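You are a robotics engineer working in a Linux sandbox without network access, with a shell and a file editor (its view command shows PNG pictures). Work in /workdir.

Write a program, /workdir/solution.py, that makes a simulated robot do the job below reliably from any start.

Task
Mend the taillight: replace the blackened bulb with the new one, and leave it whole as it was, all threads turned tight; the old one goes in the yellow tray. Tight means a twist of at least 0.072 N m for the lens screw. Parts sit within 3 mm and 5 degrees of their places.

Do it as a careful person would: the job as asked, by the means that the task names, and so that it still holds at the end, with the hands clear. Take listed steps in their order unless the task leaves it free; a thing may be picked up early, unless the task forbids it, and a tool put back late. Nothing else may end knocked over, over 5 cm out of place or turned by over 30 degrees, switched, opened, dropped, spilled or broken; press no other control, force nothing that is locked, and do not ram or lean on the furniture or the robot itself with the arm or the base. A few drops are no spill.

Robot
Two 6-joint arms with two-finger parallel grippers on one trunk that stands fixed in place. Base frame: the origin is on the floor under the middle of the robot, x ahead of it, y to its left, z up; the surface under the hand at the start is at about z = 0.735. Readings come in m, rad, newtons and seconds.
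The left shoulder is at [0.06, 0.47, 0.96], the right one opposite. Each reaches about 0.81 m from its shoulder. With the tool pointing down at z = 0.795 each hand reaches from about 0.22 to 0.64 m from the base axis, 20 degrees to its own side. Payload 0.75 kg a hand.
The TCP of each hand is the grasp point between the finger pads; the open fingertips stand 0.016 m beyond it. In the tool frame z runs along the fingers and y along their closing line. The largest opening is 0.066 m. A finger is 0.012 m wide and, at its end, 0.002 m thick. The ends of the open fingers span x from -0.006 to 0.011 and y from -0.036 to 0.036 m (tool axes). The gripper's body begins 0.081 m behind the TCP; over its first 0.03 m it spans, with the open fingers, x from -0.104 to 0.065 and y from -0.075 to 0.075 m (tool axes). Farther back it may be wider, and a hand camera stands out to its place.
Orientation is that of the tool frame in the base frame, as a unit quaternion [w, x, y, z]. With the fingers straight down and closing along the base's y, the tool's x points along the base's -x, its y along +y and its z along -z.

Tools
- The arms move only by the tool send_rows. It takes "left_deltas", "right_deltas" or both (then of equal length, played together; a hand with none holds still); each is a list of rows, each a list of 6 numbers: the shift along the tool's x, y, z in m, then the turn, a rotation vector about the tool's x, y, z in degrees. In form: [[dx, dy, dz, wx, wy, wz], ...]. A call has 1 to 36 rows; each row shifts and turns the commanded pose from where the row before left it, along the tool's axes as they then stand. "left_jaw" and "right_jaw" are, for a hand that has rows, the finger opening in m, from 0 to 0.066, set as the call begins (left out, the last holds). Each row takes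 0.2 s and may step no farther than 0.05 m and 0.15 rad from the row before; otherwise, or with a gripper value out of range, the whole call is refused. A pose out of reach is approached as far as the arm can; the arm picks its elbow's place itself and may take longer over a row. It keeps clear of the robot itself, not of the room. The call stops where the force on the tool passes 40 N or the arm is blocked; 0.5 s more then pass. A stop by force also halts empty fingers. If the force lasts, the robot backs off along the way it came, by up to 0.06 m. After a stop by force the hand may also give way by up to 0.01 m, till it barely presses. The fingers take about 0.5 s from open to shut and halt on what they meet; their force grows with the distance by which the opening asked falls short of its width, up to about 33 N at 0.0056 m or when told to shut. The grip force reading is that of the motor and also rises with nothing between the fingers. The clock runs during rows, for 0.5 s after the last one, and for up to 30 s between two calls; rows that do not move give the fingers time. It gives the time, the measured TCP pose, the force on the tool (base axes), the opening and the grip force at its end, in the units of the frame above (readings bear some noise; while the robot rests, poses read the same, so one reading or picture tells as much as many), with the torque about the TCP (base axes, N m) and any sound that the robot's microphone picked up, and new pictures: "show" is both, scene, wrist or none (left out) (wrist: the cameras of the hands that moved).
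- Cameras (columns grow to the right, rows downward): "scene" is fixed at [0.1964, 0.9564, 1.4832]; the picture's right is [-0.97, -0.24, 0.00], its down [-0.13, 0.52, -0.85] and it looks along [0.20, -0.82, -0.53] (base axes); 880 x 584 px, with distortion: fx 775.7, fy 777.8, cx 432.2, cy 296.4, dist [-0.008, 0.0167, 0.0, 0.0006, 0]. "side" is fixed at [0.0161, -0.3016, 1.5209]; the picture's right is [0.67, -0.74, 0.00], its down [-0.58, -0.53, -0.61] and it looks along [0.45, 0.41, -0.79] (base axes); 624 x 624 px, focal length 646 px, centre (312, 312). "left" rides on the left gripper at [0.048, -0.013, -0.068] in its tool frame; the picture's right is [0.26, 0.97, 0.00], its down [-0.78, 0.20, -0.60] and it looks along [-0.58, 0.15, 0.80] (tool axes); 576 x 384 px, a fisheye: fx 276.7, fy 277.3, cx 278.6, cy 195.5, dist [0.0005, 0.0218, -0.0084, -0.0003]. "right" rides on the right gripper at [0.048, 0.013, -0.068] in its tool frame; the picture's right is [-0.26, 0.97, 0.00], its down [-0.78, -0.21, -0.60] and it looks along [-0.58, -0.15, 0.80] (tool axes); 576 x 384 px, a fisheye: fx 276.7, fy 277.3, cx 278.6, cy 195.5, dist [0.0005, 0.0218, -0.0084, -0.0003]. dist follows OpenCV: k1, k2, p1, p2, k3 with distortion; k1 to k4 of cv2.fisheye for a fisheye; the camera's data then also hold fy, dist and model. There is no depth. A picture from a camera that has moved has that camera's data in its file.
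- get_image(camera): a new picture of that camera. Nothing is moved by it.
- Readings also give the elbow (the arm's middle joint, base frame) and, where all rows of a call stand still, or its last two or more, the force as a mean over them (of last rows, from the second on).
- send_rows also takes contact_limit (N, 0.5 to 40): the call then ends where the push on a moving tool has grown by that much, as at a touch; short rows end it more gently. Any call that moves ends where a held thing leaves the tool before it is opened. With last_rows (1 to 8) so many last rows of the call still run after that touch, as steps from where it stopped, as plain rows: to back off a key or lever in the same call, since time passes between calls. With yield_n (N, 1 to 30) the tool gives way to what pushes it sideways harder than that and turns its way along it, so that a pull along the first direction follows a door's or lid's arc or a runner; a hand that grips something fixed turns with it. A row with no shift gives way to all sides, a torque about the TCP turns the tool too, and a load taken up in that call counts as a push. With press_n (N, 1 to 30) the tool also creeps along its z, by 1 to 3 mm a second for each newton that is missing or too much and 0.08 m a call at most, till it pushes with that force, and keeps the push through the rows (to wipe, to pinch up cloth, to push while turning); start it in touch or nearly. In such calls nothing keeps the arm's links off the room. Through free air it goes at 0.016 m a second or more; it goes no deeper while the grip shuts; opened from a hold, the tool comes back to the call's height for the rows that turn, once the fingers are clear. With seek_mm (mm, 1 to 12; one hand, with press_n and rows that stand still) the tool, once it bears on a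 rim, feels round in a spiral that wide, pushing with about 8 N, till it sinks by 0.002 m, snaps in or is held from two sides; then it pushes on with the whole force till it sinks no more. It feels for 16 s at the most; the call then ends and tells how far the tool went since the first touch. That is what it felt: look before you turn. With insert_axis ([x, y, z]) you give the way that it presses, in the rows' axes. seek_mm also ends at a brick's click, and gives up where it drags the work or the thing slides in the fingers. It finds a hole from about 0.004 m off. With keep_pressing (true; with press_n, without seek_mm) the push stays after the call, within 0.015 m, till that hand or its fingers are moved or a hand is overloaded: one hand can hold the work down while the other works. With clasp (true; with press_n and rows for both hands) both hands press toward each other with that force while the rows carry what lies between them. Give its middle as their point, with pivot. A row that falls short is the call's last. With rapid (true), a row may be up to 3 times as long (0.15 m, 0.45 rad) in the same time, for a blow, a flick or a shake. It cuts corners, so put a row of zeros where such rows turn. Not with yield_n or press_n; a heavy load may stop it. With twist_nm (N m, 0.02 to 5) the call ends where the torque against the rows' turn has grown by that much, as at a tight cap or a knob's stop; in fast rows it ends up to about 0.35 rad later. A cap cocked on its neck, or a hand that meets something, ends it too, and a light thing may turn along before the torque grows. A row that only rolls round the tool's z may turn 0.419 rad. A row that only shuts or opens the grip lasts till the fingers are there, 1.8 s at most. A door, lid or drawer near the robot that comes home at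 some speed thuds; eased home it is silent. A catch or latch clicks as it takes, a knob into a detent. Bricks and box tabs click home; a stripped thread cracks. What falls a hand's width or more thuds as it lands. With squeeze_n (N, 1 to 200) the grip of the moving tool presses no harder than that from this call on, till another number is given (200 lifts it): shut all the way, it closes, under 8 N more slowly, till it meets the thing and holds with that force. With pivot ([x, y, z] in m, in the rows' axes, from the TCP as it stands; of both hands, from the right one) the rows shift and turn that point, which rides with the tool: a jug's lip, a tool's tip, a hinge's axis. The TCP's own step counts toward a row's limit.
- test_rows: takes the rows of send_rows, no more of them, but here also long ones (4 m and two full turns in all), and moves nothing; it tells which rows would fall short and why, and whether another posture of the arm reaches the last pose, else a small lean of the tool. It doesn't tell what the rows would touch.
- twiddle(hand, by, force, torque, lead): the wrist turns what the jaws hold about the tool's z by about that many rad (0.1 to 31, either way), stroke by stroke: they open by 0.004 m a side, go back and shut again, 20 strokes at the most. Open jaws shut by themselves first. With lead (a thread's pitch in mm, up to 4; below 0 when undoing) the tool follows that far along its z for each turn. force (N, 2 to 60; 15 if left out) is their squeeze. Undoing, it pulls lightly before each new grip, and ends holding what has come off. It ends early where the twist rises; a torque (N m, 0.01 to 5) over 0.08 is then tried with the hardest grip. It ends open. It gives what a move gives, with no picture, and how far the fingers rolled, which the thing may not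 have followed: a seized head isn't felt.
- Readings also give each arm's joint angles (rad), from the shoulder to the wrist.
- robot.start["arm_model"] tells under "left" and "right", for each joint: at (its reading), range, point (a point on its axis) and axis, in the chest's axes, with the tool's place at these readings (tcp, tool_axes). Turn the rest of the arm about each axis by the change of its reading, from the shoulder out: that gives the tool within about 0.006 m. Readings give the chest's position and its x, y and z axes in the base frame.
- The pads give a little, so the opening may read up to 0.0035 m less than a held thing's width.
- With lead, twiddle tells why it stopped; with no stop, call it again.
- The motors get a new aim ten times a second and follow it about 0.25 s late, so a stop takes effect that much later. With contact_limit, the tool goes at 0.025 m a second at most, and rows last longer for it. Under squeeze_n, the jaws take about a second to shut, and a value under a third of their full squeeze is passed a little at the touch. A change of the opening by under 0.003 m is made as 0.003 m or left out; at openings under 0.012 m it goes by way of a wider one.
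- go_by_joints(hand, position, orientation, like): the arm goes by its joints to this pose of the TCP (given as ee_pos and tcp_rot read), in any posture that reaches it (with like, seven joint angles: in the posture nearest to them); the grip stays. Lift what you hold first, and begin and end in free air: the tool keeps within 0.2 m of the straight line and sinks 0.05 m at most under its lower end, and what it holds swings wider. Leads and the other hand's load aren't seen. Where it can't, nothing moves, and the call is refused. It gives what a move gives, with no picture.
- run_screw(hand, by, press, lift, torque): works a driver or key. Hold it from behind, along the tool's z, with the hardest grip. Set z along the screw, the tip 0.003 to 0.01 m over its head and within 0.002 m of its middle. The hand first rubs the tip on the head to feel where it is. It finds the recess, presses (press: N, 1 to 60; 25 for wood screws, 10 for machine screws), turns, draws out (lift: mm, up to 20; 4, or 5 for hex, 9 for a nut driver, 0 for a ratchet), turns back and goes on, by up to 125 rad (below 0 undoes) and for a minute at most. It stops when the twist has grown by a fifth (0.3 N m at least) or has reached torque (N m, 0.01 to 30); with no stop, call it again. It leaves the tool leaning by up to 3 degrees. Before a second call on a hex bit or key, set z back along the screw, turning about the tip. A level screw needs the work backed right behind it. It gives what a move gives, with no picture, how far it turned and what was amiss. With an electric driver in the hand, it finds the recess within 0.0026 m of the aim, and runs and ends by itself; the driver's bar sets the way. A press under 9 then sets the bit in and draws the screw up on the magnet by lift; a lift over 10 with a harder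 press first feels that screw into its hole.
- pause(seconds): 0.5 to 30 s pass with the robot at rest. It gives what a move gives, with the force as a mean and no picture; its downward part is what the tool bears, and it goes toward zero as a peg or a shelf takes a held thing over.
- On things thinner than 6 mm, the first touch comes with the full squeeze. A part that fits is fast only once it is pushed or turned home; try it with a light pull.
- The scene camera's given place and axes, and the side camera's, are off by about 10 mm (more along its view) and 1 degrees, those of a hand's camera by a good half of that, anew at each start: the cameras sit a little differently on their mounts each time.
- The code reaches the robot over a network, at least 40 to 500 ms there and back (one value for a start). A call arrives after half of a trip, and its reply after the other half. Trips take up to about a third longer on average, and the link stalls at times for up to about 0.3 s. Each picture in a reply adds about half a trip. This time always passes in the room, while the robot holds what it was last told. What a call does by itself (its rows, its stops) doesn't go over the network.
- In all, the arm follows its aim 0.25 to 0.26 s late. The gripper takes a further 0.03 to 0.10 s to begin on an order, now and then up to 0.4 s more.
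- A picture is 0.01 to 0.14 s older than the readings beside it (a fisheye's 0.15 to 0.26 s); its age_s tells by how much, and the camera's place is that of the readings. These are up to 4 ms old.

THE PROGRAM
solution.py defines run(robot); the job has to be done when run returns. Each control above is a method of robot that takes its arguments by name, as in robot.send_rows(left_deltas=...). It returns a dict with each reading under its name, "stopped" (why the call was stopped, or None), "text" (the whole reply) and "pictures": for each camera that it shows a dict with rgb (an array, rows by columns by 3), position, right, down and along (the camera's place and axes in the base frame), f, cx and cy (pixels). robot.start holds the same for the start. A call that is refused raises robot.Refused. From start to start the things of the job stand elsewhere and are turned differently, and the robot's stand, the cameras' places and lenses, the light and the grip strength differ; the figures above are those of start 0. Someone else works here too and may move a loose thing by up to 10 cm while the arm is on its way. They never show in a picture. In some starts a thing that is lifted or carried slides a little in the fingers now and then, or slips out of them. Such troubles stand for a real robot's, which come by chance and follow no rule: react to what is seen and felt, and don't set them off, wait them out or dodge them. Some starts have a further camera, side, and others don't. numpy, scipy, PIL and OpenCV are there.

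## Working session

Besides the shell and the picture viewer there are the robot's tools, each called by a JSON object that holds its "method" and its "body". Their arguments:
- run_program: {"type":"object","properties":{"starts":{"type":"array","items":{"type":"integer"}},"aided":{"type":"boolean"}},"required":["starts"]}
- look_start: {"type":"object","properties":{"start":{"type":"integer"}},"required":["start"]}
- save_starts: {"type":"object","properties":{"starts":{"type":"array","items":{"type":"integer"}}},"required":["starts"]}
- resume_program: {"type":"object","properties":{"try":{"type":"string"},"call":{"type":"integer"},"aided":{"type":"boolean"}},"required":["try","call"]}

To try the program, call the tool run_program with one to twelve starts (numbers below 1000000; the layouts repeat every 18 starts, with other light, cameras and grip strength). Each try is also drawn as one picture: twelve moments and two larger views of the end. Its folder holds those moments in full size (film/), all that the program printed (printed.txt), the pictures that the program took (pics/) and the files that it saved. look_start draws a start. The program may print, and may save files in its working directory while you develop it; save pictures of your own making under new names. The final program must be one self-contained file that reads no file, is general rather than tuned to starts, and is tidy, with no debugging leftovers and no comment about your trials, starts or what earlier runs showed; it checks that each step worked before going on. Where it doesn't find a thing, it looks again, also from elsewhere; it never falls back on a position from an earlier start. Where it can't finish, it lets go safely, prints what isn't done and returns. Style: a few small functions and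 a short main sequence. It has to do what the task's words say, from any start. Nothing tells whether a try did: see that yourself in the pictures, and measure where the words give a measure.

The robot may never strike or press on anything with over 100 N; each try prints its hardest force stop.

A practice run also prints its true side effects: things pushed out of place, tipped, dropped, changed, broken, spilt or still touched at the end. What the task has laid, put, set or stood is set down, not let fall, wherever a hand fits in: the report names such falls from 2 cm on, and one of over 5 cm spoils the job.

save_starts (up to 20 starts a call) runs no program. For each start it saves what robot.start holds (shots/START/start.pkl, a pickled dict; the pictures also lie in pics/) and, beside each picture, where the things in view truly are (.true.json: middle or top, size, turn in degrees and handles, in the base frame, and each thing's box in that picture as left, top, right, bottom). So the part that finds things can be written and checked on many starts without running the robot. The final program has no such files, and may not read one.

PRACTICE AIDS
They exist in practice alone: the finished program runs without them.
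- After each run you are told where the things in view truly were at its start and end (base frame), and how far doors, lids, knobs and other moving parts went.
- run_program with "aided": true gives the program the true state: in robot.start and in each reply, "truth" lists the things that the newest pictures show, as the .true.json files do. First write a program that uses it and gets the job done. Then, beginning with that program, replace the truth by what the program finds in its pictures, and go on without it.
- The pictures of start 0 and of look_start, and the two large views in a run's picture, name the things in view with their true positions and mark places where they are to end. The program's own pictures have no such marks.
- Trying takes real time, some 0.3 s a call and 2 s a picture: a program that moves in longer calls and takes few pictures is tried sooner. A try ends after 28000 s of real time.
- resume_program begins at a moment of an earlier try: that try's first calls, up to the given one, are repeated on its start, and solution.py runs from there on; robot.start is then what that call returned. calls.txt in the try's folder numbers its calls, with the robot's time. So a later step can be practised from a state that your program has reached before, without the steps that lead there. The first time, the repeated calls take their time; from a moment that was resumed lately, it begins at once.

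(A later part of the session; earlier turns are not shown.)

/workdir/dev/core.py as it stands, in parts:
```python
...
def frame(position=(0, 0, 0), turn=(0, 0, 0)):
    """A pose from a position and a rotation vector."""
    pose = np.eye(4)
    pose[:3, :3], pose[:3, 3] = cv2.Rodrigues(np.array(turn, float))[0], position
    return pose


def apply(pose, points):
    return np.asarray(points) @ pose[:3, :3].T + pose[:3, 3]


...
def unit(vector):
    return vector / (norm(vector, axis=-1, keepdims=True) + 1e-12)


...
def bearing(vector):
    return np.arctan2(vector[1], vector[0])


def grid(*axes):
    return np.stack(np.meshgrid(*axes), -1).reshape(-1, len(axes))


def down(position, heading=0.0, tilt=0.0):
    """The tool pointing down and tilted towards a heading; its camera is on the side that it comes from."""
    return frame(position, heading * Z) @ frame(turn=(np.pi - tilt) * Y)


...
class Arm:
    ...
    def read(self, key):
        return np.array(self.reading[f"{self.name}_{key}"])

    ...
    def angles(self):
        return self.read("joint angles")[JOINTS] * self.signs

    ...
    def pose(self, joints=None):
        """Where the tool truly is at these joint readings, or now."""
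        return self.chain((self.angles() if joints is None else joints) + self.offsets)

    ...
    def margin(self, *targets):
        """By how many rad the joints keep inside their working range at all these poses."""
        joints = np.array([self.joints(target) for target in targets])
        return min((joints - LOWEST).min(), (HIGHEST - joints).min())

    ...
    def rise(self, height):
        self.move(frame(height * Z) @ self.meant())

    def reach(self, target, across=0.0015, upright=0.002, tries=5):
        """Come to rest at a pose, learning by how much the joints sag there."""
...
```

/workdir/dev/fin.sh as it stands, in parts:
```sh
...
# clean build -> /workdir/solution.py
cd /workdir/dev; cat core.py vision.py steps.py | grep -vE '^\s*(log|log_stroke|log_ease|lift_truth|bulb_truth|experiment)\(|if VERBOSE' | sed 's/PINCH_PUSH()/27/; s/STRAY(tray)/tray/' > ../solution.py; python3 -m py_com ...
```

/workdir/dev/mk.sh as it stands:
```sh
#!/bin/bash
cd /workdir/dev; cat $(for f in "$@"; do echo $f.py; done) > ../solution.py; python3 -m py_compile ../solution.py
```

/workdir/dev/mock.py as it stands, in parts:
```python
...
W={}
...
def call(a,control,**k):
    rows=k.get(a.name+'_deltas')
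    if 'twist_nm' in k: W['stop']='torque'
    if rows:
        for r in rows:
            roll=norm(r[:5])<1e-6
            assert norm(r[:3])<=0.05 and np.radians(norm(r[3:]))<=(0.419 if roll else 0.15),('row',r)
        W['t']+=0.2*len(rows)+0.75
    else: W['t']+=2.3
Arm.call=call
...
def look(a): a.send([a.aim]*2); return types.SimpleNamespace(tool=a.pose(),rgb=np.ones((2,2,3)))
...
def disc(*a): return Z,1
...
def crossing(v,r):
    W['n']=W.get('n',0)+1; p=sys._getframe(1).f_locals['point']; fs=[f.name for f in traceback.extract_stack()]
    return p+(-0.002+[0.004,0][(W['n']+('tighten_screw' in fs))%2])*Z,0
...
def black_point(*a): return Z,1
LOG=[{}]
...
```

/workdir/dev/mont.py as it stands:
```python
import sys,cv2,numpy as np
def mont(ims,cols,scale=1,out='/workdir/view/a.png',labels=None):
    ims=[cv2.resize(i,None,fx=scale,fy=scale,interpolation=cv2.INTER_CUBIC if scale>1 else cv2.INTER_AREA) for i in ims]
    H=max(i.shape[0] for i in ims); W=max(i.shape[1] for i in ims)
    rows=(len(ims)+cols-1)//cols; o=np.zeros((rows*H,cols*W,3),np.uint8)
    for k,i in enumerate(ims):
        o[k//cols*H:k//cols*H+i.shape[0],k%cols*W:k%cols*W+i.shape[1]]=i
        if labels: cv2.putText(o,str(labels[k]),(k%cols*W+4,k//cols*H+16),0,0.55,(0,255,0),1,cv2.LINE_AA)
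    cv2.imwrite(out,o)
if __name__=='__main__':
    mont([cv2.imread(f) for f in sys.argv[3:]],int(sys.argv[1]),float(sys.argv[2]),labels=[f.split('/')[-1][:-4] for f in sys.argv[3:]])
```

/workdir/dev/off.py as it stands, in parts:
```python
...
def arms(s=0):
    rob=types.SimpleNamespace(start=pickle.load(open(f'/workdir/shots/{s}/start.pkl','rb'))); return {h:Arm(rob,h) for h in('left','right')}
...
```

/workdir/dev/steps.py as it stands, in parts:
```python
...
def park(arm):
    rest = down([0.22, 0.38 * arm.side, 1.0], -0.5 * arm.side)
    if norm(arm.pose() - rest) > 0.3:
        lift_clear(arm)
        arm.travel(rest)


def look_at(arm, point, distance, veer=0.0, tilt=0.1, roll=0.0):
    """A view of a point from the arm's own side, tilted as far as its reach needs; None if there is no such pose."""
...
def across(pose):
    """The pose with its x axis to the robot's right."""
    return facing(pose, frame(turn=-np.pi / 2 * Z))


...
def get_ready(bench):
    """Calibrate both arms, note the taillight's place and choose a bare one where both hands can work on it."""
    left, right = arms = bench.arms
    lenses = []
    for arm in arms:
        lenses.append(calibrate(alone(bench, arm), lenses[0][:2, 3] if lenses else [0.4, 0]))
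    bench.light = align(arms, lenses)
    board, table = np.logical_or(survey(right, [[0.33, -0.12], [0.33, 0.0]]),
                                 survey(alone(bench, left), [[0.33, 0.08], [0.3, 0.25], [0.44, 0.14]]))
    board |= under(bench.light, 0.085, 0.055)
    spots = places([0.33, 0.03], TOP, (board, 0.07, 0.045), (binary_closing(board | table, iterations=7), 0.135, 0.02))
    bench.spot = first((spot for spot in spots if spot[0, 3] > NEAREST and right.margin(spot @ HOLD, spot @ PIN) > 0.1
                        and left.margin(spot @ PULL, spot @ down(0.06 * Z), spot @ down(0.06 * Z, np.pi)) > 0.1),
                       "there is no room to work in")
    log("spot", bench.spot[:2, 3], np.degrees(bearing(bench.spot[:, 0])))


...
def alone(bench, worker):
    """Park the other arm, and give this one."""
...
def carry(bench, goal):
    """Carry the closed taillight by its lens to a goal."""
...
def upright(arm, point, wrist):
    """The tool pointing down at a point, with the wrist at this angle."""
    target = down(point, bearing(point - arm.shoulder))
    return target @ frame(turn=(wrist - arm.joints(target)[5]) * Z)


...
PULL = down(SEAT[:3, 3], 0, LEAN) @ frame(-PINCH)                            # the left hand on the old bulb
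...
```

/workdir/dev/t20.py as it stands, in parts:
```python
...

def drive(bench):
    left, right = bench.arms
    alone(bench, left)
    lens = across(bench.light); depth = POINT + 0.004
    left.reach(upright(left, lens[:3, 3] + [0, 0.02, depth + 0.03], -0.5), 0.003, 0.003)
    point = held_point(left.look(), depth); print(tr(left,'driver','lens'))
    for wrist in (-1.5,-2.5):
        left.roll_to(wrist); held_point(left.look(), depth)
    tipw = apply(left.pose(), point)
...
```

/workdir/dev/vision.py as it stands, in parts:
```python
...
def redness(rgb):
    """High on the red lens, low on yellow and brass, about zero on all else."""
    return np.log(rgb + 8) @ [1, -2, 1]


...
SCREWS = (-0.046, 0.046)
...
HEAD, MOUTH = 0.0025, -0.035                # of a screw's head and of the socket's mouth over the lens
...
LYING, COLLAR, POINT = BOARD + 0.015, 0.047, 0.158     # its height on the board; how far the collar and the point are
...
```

View /workdir/view/a.png

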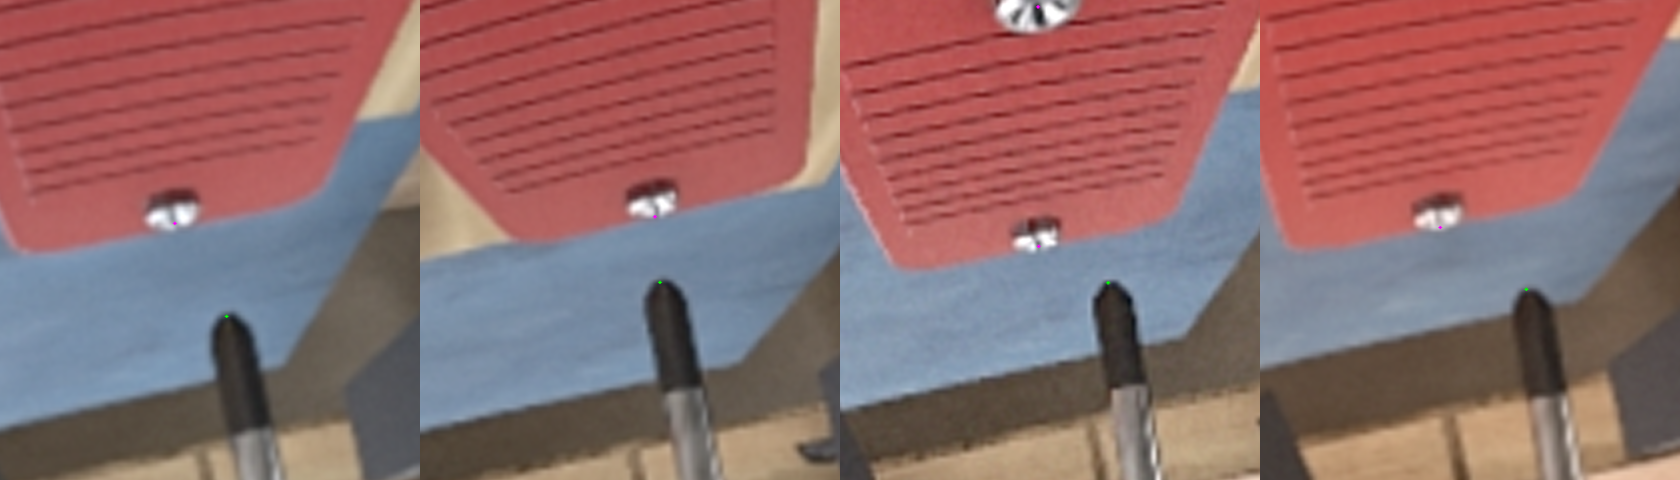

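```bash
cd /workdir/dev; python3 - <<'E'
s=open('steps.py').read()
s=s.replace('''                        and left.margin(spot @ PULL, spot @ down(0.06 * Z), spot @ down(0.06 * Z, np.pi)) > 0.1),
''','''                        and left.margin(spot @ PULL, spot @ down(0.06 * Z), spot @ down(0.06 * Z, np.pi)) > 0.1
                        and left.margin(upright(left, apply(spot, [SCREWS[1], 0, POINT + 0.035]), 0)) > 0.3),
''')
open('steps.py','w').write(s)
t=open('t20.py').read()
t=t[:t.index('def drive(bench)')]+'''
def sang(a):
    t=a.reading.get('truth') or []; l=[x for x in t if 'red tail' in x['name']]; d=[x for x in t if 'driver' in x['name']]
    if not l: return ''
    return sorted({(round(x['centre'][1]*1e3),round(x['centre'][2]*1e3),int((x['yaw']-l[0]['yaw']+180)%360-180)) for x in t if x['name']=='lens screw'})[::-1],[round(c*1e3) for c in l[0]['centre'][:2]],l[0]['yaw'],d and d[0]['tilt']


def aim_driver(bench, head, point, verify=False):
    left, right = bench.arms
    left.reach(upright(left, head + 0.022 * Z, -1.0) @ frame(-point), 0.003, 0.003)
    for k in range(1 + verify):
        views = [look_at(right, head + 0.008 * Z, 0.08, tilt=0.8, roll=roll) for roll in (-1.4, 1.4)]
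        for l in LOG[-2:]: l['tip'] = apply(left.pose(), point); l['head'] = head
        rays, contrasts = zip(*[black_point(view, apply(left.pose(), point), 0.015) for view in views])
        tip, miss = crossing(views, rays)
        rays, c2 = zip(*[disc(view, redness(view.rgb), head, 0.0043, 0.012) for view in views])
        head, m2 = crossing(views, rays)
        point = apply(inv(left.pose()), tip)
        print(' aim pt', (point * 1e3).round(1), 'rel', ((tip - head) * 1e3).round(1), 'hz %.1f' % (head[2] * 1e3), 'miss %.1f %.1f' % (miss * 1e3, m2 * 1e3), np.round(contrasts + c2, 2), sang(right) if k == 0 else '')
        if k == 0:
            target = upright(left, head + 0.009 * Z, -1.0) @ frame(-point)
            for _ in range(6):
                left.reach(target, 0.0008, 0.002, 1); e = apply(left.pose(), point) - head
                if norm(e[:2]) < 0.001 and abs(e[2] - 0.009) < 0.002: break
    return head, point


def turn(bench, head, point, **k):
    left = bench.arms[0]; t0 = left.reading['clock']
    with suppress(Trouble): left.call(left.robot.run_screw, hand='left', **k)
    print(k, [l[:200] for l in left.reading['text'].split('\\n') if not l.startswith(('left', 'right', 'chest', 'clock'))], 'F', left.read('ft_force'), 'M', left.read('moment')[2], 'took %.0f' % (left.reading['clock'] - t0), 'tip', ((apply(left.pose(), point) - head) * 1e3).round(1), 'q6 %.2f' % left.angles()[5])
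    left.aim = left.angles() + left.sag
    left.rise(0.02)


def drive(bench):
    left, right = bench.arms
    alone(bench, left)
    lens, point = across(bench.light), np.array([0, 0, 0.167])
    head = apply(lens, [SCREWS[0], 0, HEAD])
    left.reach(upright(left, head + 0.06 * Z, -1.0) @ frame(-point), 0.003, 0.003)
    for n, torque in enumerate((0.08, 0.12, 0.18, 0.27, 0.4)):
        head, point = aim_driver(bench, head, point, n == 0)
        turn(bench, head, point, by=6.0, press=10, lift=4, torque=torque)
    head = head + 0.092 * lens[:3, 0]
    park(right); left.rise(0.02)
    head, point = aim_driver(bench, head, point)
    turn(bench, head, point, by=-50.0, press=10, lift=4)
    head, point = aim_driver(bench, head, point)
    turn(bench, head, point, by=60.0, press=10, lift=4, torque=0.12)
    head, point = aim_driver(bench, head, point)
    turn(bench, head, point, by=60.0, press=10, lift=4, torque=0.12)
    right.look(); print(sang(right))
    park(right)


JOB = [JOB[0], ('carry', lambda b: carry(b, b.spot)), ('fetch', fetch_driver), ('drive', drive), ('return', return_driver)]
'''
open('t21.py','w').write(t)
m=open('mock.py').read()
m=m.replace('''    W['n']=W.get('n',0)+1; p=''','''    L=sys._getframe(1).f_locals
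    if 'aim_driver'==sys._getframe(1).f_code.co_name:
        W['d']=W.get('d',0)+1; return (apply(L['left'].pose(),L['point']) if W['d']%2 else L['head']),0
    W['n']=W.get('n',0)+1; p=''').replace("else: W['t']+=2.3","else: W['t']+=2.3; a.reading=dict(a.reading,text='')")
open('mock.py','w').write(m)
E
T=w3 python3 mock.py | sed 's/np.float64//g' | cut -c1-150; T=t21 python3 mock.py 2>&1 | cut -c1-200
```

```text
0 165 ['spot [0.32  0.098] -90 [(0.71), (0.56)] [[(-0.3)], [(-0.3)]] home [ 0.448 -0.037] -112 R turn False drv [0.29, -0.11, 0.76] tray [0.442, 0.173
1 165 ['spot [0.302 0.152] -90 [(0.77), (0.68)] [[(-0.3)], [(-0.3)]] home [0.413 0.061] -76 R turn False drv [0.273, -0.061, 0.76] tray [0.425, 0.221]
2 165 ['spot [0.293 0.107] -90 [(0.74), (0.62)] [[(-0.3)], [(-0.3)]] home [0.394 0.045] -93 R turn False drv [0.245, -0.064, 0.76] tray [0.395, 0.22]'
3 165 ['spot [0.302 0.044] -90 [(0.66), (0.32)] [[(-0.3)], [(0.43)]] home [ 0.432 -0.105] -90 R turn False drv [0.285, -0.228, 0.76] tray [0.44, 0.052
4 165 ['spot [0.293 0.053] -90 [(0.68), (0.43)] [[(-0.3)], [(0.39)]] home [ 0.391 -0.026] -68 R turn False drv [0.263, -0.153, 0.76] tray [0.414, 0.12
5 165 ['spot [0.311 0.053] -90 [(0.66), (0.35)] [[(-0.3)], [(0.31)]] home [ 0.322 -0.041] -74 R turn False drv [0.307, -0.197, 0.76] tray [0.43, 0.099
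6 165 ['spot [0.293 0.044] -90 [(0.66), (0.36)] [[(-0.3)], [(0.46)]] home [ 0.358 -0.015] -103 R turn True drv [0.254, -0.151, 0.76] tray [0.379, 0.14
7 165 ['spot [0.311 0.053] -90 [(0.66), (0.35)] [[(-0.3)], [(0.31)]] home [ 0.419 -0.08 ] -125 R turn False drv [0.295, -0.158, 0.76] tray [0.427, 0.1
8 165 ['spot [0.311 0.062] -90 [(0.67), (0.42)] [[(-0.3)], [(0.22)]] home [ 0.411 -0.03 ] -70 R turn False drv [0.298, -0.15, 0.76] tray [0.43, 0.142]
9 165 ['spot [0.293 0.044] -90 [(0.66), (0.35)] [[(-0.3)], [(0.46)]] home [ 0.402 -0.047] -87 R turn True drv [0.238, -0.169, 0.76] tray [0.39, 0.113]
10 167 ['get_ready: there is no room to work in', 'Stopped: get_ready failed 1 times. Not done: find the taillight; c'] -45.0 78
11 165 ['spot [0.293 0.125] -90 [(0.75), (0.65)] [[(-0.3)], [(-0.3)]] home [ 0.364 -0.02 ] -68 R turn False drv [0.227, -0.125, 0.76] tray [0.39, 0.15
12 165 ['spot [0.32  0.053] -90 [(0.65), (0.31)] [[(-0.3)], [(0.27)]] home [ 0.324 -0.047] -105 R turn False drv [0.293, -0.198, 0.76] tray [0.44, 0.0
13 165 ['spot [0.356 0.098] -90 [(0.67), (0.48)] [[(-0.3)], [(-0.3)]] home [0.389 0.031] -73 R turn False drv [0.354, -0.112, 0.76] tray [0.474, 0.186
14 165 ['spot [0.32  0.134] -90 [(0.74), (0.63)] [[(-0.3)], [(-0.3)]] home [0.327 0.066] -133 R turn False drv [0.297, -0.066, 0.76] tray [0.442, 0.22
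15 167 ['get_ready: there is no room to work in', 'Stopped: get_ready failed 1 times. Not done: find the taillight; c'] 112.0 78
16 165 ['spot [0.302 0.044] -90 [(0.66), (0.32)] [[(-0.3)], [(0.42)]] home [0.334 0.012] -88 R turn False drv [0.295, -0.181, 0.76] tray [0.425, 0.113
17 165 ['spot [0.347 0.071] -90 [(0.65), (0.33)] [[(-0.3)], [(-0.3)]] home [ 0.489 -0.083] -84 R turn False drv [0.339, -0.208, 0.76] tray [0.49, 0.07
Traceback (most recent call last):
  File "/workdir/dev/mock.py", line 85, in <module>
    with contextlib.redirect_stdout(o): run(rob)
                                        ~~~^^^^^
  File "<string>", line 861, in run
  File "<string>", line 102, in drive
  File "<string>", line 75, in aim_driver
AttributeError: 'NoneType' object has no attribute 'rgb'
Traceback (most recent call last):
  File "/workdir/dev/mock.py", line 85, in <module>
    with contextlib.redirect_stdout(o): run(rob)
                                        ~~~^^^^^
  File "<string>", line 861, in run
  File "<string>", line 106, in drive
  File "<string>", line 75, in aim_driver
AttributeError: 'NoneType' object has no attribute 'rgb'
Traceback (most recent call last):
  File "/workdir/dev/mock.py", line 85, in <module>
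    with contextlib.redirect_stdout(o): run(rob)
                                        ~~~^^^^^
  File "<string>", line 861, in run
  File "<string>", line 102, in drive
  File "<string>", line 75, in aim_driver
AttributeError: 'NoneType' object has no attribute 'rgb'
Traceback (most recent call last):
  File "/workdir/dev/mock.py", line 85, in <module>
    with contextlib.redirect_stdout(o): run(rob)
                                        ~~~^^^^^
  File "<string>", line 861, in run
  File "<string>", line 102, in drive
  File "<string>", line 75, in aim_driver
AttributeError: 'NoneType' object has no attribute 'rgb'
Traceback (most recent call last):
  File "/workdir/dev/mock.py", line 85, in <module>
    with contextlib.redirect_stdout(o): run(rob)
                                        ~~~^^^^^
  File "<string>", line 861, in run
  File "<string>", line 102, in drive
  File "<string>", line 75, in aim_driver
AttributeError: 'NoneType' object has no attribute 'rgb'
Traceback (most recent call last):
  File "/workdir/dev/mock.py", line 85, in <module>
    with contextlib.redirect_stdout(o): run(rob)
                                        ~~~^^^^^
  File "<string>", line 861, in run
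  File "<string>", line 102, in drive
  File "<string>", line 75, in aim_driver
AttributeError: 'NoneType' object has no attribute 'rgb'
Traceback (most recent call last):
  File "/workdir/dev/mock.py", line 85, in <module>
    with contextlib.redirect_stdout(o): run(rob)
                                        ~~~^^^^^
  File "<string>", line 861, in run
  File "<string>", line 102, in drive
  File "<string>", line 75, in aim_driver
AttributeError: 'NoneType' object has no attribute 'rgb'
Traceback (most recent call last):
  File "/workdir/dev/mock.py", line 85, in <module>
    with contextlib.redirect_stdout(o): run(rob)
                                        ~~~^^^^^
  File "<string>", line 861, in run
  File "<string>", line 102, in drive
  File "<string>", line 75, in aim_driver
AttributeError: 'NoneType' object has no attribute 'rgb'
Traceback (most recent call last):
  File "/workdir/dev/mock.py", line 85, in <module>
    with contextlib.redirect_stdout(o): run(rob)
                                        ~~~^^^^^
  File "<string>", line 861, in run
  File "<string>", line 102, in drive
  File "<string>", line 75, in aim_driver
AttributeError: 'NoneType' object has no attribute 'rgb'
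Traceback (most recent call last):
  File "/workdir/dev/mock.py", line 85, in <module>
    with contextlib.redirect_stdout(o): run(rob)
                                        ~~~^^^^^
  File "<string>", line 861, in run
  File "<string>", line 102, in drive
  File "<string>", line 75, in aim_driver
AttributeError: 'NoneType' object has no attribute 'rgb'
Traceback (most recent call last):
  File "/workdir/dev/mock.py", line 85, in <module>
    with contextlib.redirect_stdout(o): run(rob)
                                        ~~~^^^^^
  File "<string>", line 861, in run
  File "<string>", line 102, in drive
  File "<string>", line 75, in aim_driver
AttributeError: 'NoneType' object has no attribute 'rgb'
Traceback (most recent call last):
  File "/workdir/dev/mock.py", line 85, in <module>
    with contextlib.redirect_stdout(o): run(rob)
                                        ~~~^^^^^
  File "<string>", line 861, in run
  File "<string>", line 102, in drive
  File "<string>", line 75, in aim_driver
AttributeError: 'NoneType' object has no attribute 'rgb'
Traceback (most recent call last):
  File "/workdir/dev/mock.py", line 85, in <module>
    with contextlib.redirect_stdout(o): run(rob)
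                                        ~~~^^^^^
  File "<string>", line 861, in run
  File "<string>", line 102, in drive
  File "<string>", line 75, in aim_driver
AttributeError: 'NoneType' object has no attribute 'rgb'
Traceback (most recent call last):
  File "/workdir/dev/mock.py", line 85, in <module>
    with contextlib.redirect_stdout(o): run(rob)
                                        ~~~^^^^^
  File "<string>", line 861, in run
  File "<string>", line 102, in drive
  File "<string>", line 75, in aim_driver
AttributeError: 'NoneType' object has no attribute 'rgb'
Traceback (most recent call last):
  File "/workdir/dev/mock.py", line 85, in <module>
    with contextlib.redirect_stdout(o): run(rob)
                                        ~~~^^^^^
  File "<string>", line 861, in run
  File "<string>", line 102, in drive
  File "<string>", line 75, in aim_driver
AttributeError: 'NoneType' object has no attribute 'rgb'
Traceback (most recent call last):
  File "/workdir/dev/mock.py", line 85, in <module>
    with contextlib.redirect_stdout(o): run(rob)
                                        ~~~^^^^^
  File "<string>", line 861, in run
  File "<string>", line 102, in drive
  File "<string>", line 75, in aim_driver
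AttributeError: 'NoneType' object has no attribute 'rgb'
0 277 [] 124.0 78
1 359 [] 75.0 78
2 274 [] 89.0 78
3 282 [] -138.0 78
4 277 [] -135.0 78
5 275 [] -157.0 105
6 276 [] -106.0 78
7 279 [] -108.0 78
8 278 [] 162.0 78
9 282 [] -88.0 78
10 167 ['get_ready: there is no room to work in', 'Stopped: get_ready failed 1 times. Not done: find the taillight; carry; fetch; drive; return'] -45.0 78
11 279 [] -92.0 78
12 276 [] 125.0 78
13 272 [] 5.0 78
14 273 [] 13.0 78
15 167 ['get_ready: there is no room to work in', 'Stopped: get_ready failed 1 times. Not done: find the taillight; carry; fetch; drive; return'] 112.0 78
16 274 [] 31.0 78
17 279 [] 58.0 78
```

```bash
cd /workdir/dev; for v in 0.5 -0.5 0.7; do sed -i -E "s/look_at\(right, head \+ 0.008 \* Z, 0.08,[^)]*roll=roll\)/look_at(right, head + 0.008 * Z, 0.08, $v, 0.8, roll=roll)/" t21.py; echo veer $v; T=t21 python3 mock.py 2>&1 | grep -c NoneType; done
cat > w4.py <<'E'
from off import *
R=arms()['right']
for p in ([0.29,0.0],[0.29,0.2],[0.36,0.0],[0.36,0.15],[0.32,0.08]):
    point=np.r_[p,0.806]
    for veer in (-0.7,-0.5,-0.3,0,0.3,0.5,0.7):
        o=[]
        for tilt in (0.6,0.7,0.8,0.9):
            h=bearing(point-R.shoulder)+veer
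            o.append(min(R.margin(down(point,h,tilt)@frame(turn=r*Z)@frame([0,0,-0.08])) for r in(-1.4,1.4)))
        print(p,veer,np.round(o,2),end=' |')
    print()
E
python3 w4.py
```

```text
veer 0.5
0
veer -0.5
0
veer 0.7
0
[0.29, 0.0] -0.7 [ 0.07 -0.16  0.02  0.23] |[0.29, 0.0] -0.5 [ 0.27 -0.06  0.02  0.32] |[0.29, 0.0] -0.3 [0.17 0.1  0.1  0.23] |[0.29, 0.0] 0 [ 0.04 -0.15 -0.74 -0.74] |[0.29, 0.0] 0.3 [0.17 0.1  0.1  0.23] |[0.29, 0.0] 0.5 [ 0.27 -0.06  0.02  0.32] |[0.29, 0.0] 0.7 [ 0.07 -0.16  0.02  0.23] |
[0.29, 0.2] -0.7 [-0.05  0.19  0.23  0.05] |[0.29, 0.2] -0.5 [0.25 0.32 0.35 0.08] |[0.29, 0.2] -0.3 [0.33 0.38 0.24 0.15] |[0.29, 0.2] 0 [ 0.37  0.26  0.05 -0.15] |[0.29, 0.2] 0.3 [0.33 0.38 0.24 0.15] |[0.29, 0.2] 0.5 [0.25 0.32 0.35 0.08] |[0.29, 0.2] 0.7 [-0.05  0.19  0.23  0.05] |
[0.36, 0.0] -0.7 [ 0.15 -0.07 -0.09  0.13] |[0.36, 0.0] -0.5 [ 0.36  0.06 -0.1   0.21] |[0.36, 0.0] -0.3 [ 0.22  0.12 -0.08  0.19] |[0.36, 0.0] 0 [ 0.1  -0.09 -0.74 -0.74] |[0.36, 0.0] 0.3 [ 0.22  0.12 -0.08  0.19] |[0.36, 0.0] 0.5 [ 0.36  0.06 -0.1   0.21] |[0.36, 0.0] 0.7 [ 0.15 -0.07 -0.09  0.13] |
[0.36, 0.15] -0.7 [ 0.24  0.29  0.16 -0.04] |[0.36, 0.15] -0.5 [ 0.35  0.4   0.27 -0.02] |[0.36, 0.15] -0.3 [0.41 0.33 0.2  0.01] |[0.36, 0.15] 0 [ 0.41  0.2  -0.   -0.2 ] |[0.36, 0.15] 0.3 [0.41 0.33 0.2  0.01] |[0.36, 0.15] 0.5 [ 0.35  0.4   0.27 -0.02] |[0.36, 0.15] 0.7 [ 0.24  0.29  0.16 -0.04] |
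[0.32, 0.08] -0.7 [ 0.28  0.08 -0.13 -0.04] |[0.32, 0.08] -0.5 [ 0.45  0.24 -0.08  0.01] |[0.32, 0.08] -0.3 [0.3  0.17 0.01 0.14] |[0.32, 0.08] 0 [ 0.19  0.   -0.19 -0.74] |[0.32, 0.08] 0.3 [0.3  0.17 0.01 0.14] |[0.32, 0.08] 0.5 [ 0.45  0.24 -0.08  0.01] |[0.32, 0.08] 0.7 [ 0.28  0.08 -0.13 -0.04] |
```

```bash
cd /workdir/dev; cat > w4.py <<'E'
from off import *
R=arms()['right']
P=[np.r_[p,0.806] for p in ([0.29,0.0],[0.29,0.2],[0.36,0.0],[0.36,0.15],[0.32,0.08],[0.3,0.05],[0.33,0.12])]
for veer,roll in product((0.3,0.45,0.6,0.75),(-2.2,-1.8,-1.4,-1.0,1.0,1.4,1.8,2.2)):
  o=[]
  for tilt in (0.7,0.8,0.9):
    T=[down(p,bearing(p-R.shoulder)+veer,tilt)@frame(turn=roll*Z)@frame([0,0,-0.08]) for p in P]
    c=P[4]-(T[4]@R.mount)[:3,3]
    hull=apply(T[4],np.vstack([grid([-0.11,-0.065],[-0.025,0.025],[-0.08,-0.125]),grid([-0.028,0.028],[-0.075,0.075],[-0.07,-0.095]),[[0.065,0.013,-0.08]]]))-P[4]
    o.append('m%5.2f az%4.0f el%3.0f clr%4.0f low%4.0f'%(min(R.margin(t) for t in T),np.degrees(bearing(c)-bearing(P[4]-R.shoulder)),np.degrees(-np.arcsin(unit(c)[2])),norm(hull[:,:2],axis=1).min()*1e3,hull[:,2].min()*1e3))
  print(veer,roll,' | '.join(o))
E
python3 w4.py
```

```text
0.3 -2.2 m-0.14 az  46 el 53 clr  43 low  65 | m-0.17 az  43 el 48 clr  58 low  49 | m 0.13 az  41 el 43 clr  73 low  33
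0.3 -1.8 m-0.13 az  44 el 46 clr  37 low  64 | m-0.14 az  42 el 41 clr  53 low  48 | m-0.15 az  40 el 36 clr  69 low  31
0.3 -1.4 m 0.10 az  39 el 40 clr  39 low  64 | m-0.17 az  38 el 35 clr  55 low  48 | m-0.10 az  36 el 29 clr  70 low  32
0.3 -1.0 m 0.10 az  32 el 35 clr  41 low  64 | m-0.09 az  31 el 30 clr  56 low  48 | m-0.14 az  31 el 24 clr  71 low  32
0.3 1.0 m 0.10 az  -6 el 42 clr  41 low  64 | m 0.10 az  -5 el 36 clr  56 low  48 | m 0.13 az  -3 el 31 clr  71 low  32
0.3 1.4 m 0.10 az -11 el 48 clr  39 low  64 | m 0.10 az  -8 el 43 clr  55 low  48 | m 0.13 az  -6 el 38 clr  70 low  32
0.3 1.8 m 0.10 az -12 el 55 clr  37 low  64 | m 0.10 az  -9 el 50 clr  53 low  48 | m 0.13 az  -6 el 45 clr  69 low  31
0.3 2.2 m 0.10 az  -8 el 62 clr  43 low  65 | m 0.10 az  -4 el 57 clr  58 low  49 | m 0.13 az  -1 el 51 clr  73 low  33
0.45 -2.2 m-0.17 az  55 el 53 clr  43 low  65 | m 0.02 az  52 el 48 clr  58 low  49 | m 0.29 az  49 el 43 clr  73 low  33
0.45 -1.8 m-0.14 az  53 el 46 clr  37 low  64 | m-0.11 az  50 el 41 clr  53 low  48 | m-0.07 az  49 el 36 clr  69 low  31
0.45 -1.4 m-0.03 az  48 el 40 clr  39 low  64 | m-0.17 az  46 el 35 clr  55 low  48 | m-0.16 az  45 el 29 clr  70 low  32
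0.45 -1.0 m 0.24 az  41 el 35 clr  41 low  64 | m-0.02 az  40 el 30 clr  56 low  48 | m-0.17 az  39 el 24 clr  71 low  32
0.45 1.0 m 0.24 az   2 el 42 clr  41 low  64 | m 0.26 az   4 el 36 clr  56 low  48 | m 0.29 az   5 el 31 clr  71 low  32
0.45 1.4 m 0.24 az  -2 el 48 clr  39 low  64 | m 0.26 az   0 el 43 clr  55 low  48 | m 0.29 az   2 el 38 clr  70 low  32
0.45 1.8 m 0.24 az  -3 el 55 clr  37 low  64 | m 0.26 az   0 el 50 clr  53 low  48 | m 0.29 az   3 el 45 clr  69 low  31
0.45 2.2 m 0.24 az   1 el 62 clr  43 low  65 | m 0.26 az   5 el 57 clr  58 low  49 | m 0.29 az   7 el 51 clr  73 low  33
0.6 -2.2 m-0.07 az  64 el 53 clr  43 low  65 | m 0.13 az  60 el 48 clr  58 low  49 | m 0.32 az  58 el 43 clr  73 low  33
0.6 -1.8 m-0.13 az  61 el 46 clr  37 low  64 | m-0.19 az  59 el 41 clr  53 low  48 | m-0.04 az  57 el 36 clr  69 low  31
0.6 -1.4 m-0.12 az  56 el 40 clr  39 low  64 | m-0.15 az  55 el 35 clr  55 low  48 | m-0.18 az  54 el 29 clr  70 low  32
0.6 -1.0 m 0.26 az  49 el 35 clr  41 low  64 | m 0.00 az  49 el 30 clr  56 low  48 | m-0.14 az  48 el 24 clr  71 low  32
0.6 1.0 m 0.26 az  11 el 42 clr  41 low  64 | m 0.30 az  12 el 36 clr  56 low  48 | m 0.32 az  14 el 31 clr  71 low  32
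0.6 1.4 m 0.26 az   6 el 48 clr  39 low  64 | m 0.30 az   9 el 43 clr  55 low  48 | m 0.32 az  11 el 38 clr  70 low  32
0.6 1.8 m 0.26 az   5 el 55 clr  37 low  64 | m 0.30 az   9 el 50 clr  53 low  48 | m 0.32 az  11 el 45 clr  69 low  31
0.6 2.2 m 0.26 az   9 el 62 clr  43 low  65 | m 0.30 az  13 el 57 clr  58 low  49 | m 0.32 az  16 el 51 clr  73 low  33
0.75 -2.2 m 0.02 az  72 el 53 clr  43 low  65 | m 0.19 az  69 el 48 clr  58 low  49 | m 0.21 az  67 el 43 clr  73 low  33
0.75 -1.8 m-0.16 az  70 el 46 clr  37 low  64 | m-0.17 az  68 el 41 clr  53 low  48 | m-0.04 az  66 el 36 clr  69 low  31
0.75 -1.4 m-0.19 az  65 el 40 clr  39 low  64 | m-0.14 az  63 el 35 clr  55 low  48 | m-0.19 az  62 el 29 clr  70 low  32
0.75 -1.0 m 0.12 az  58 el 35 clr  41 low  64 | m-0.00 az  57 el 30 clr  56 low  48 | m-0.19 az  56 el 24 clr  71 low  32
0.75 1.0 m 0.12 az  19 el 42 clr  41 low  64 | m 0.19 az  21 el 36 clr  56 low  48 | m 0.21 az  22 el 31 clr  71 low  32
0.75 1.4 m 0.12 az  15 el 48 clr  39 low  64 | m 0.19 az  18 el 43 clr  55 low  48 | m 0.21 az  20 el 38 clr  70 low  32
0.75 1.8 m 0.12 az  14 el 55 clr  37 low  64 | m 0.19 az  17 el 50 clr  53 low  48 | m 0.21 az  20 el 45 clr  69 low  31
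0.75 2.2 m 0.12 az  18 el 62 clr  43 low  65 | m 0.19 az  22 el 57 clr  58 low  49 | m 0.21 az  24 el 51 clr  73 low  33
```

```bash
cd /workdir/dev; sed -i -E "s/look_at\(right, head \+ 0.008 \* Z, 0.08,[^)]*roll=roll\) for roll in \(-1.4, 1.4\)/look_at(right, head + 0.008 * Z, 0.08, 0.6, 0.9, roll) for roll in (-2.2, 1.8)/" t21.py; grep -n "look_at(right" t21.py; T=t21 python3 mock.py 2>&1 | cut -c1-100 | grep -v '\[\]'; ./mk.sh core vision steps dbg t21 boom
```

```text
71:        views = [look_at(right, head + 0.008 * Z, 0.08, 0.6, 0.9, roll) for roll in (-2.2, 1.8)]
10 167 ['get_ready: there is no room to work in', 'Stopped: get_ready failed 1 times. Not done: find
15 167 ['get_ready: there is no room to work in', 'Stopped: get_ready failed 1 times. Not done: find
```

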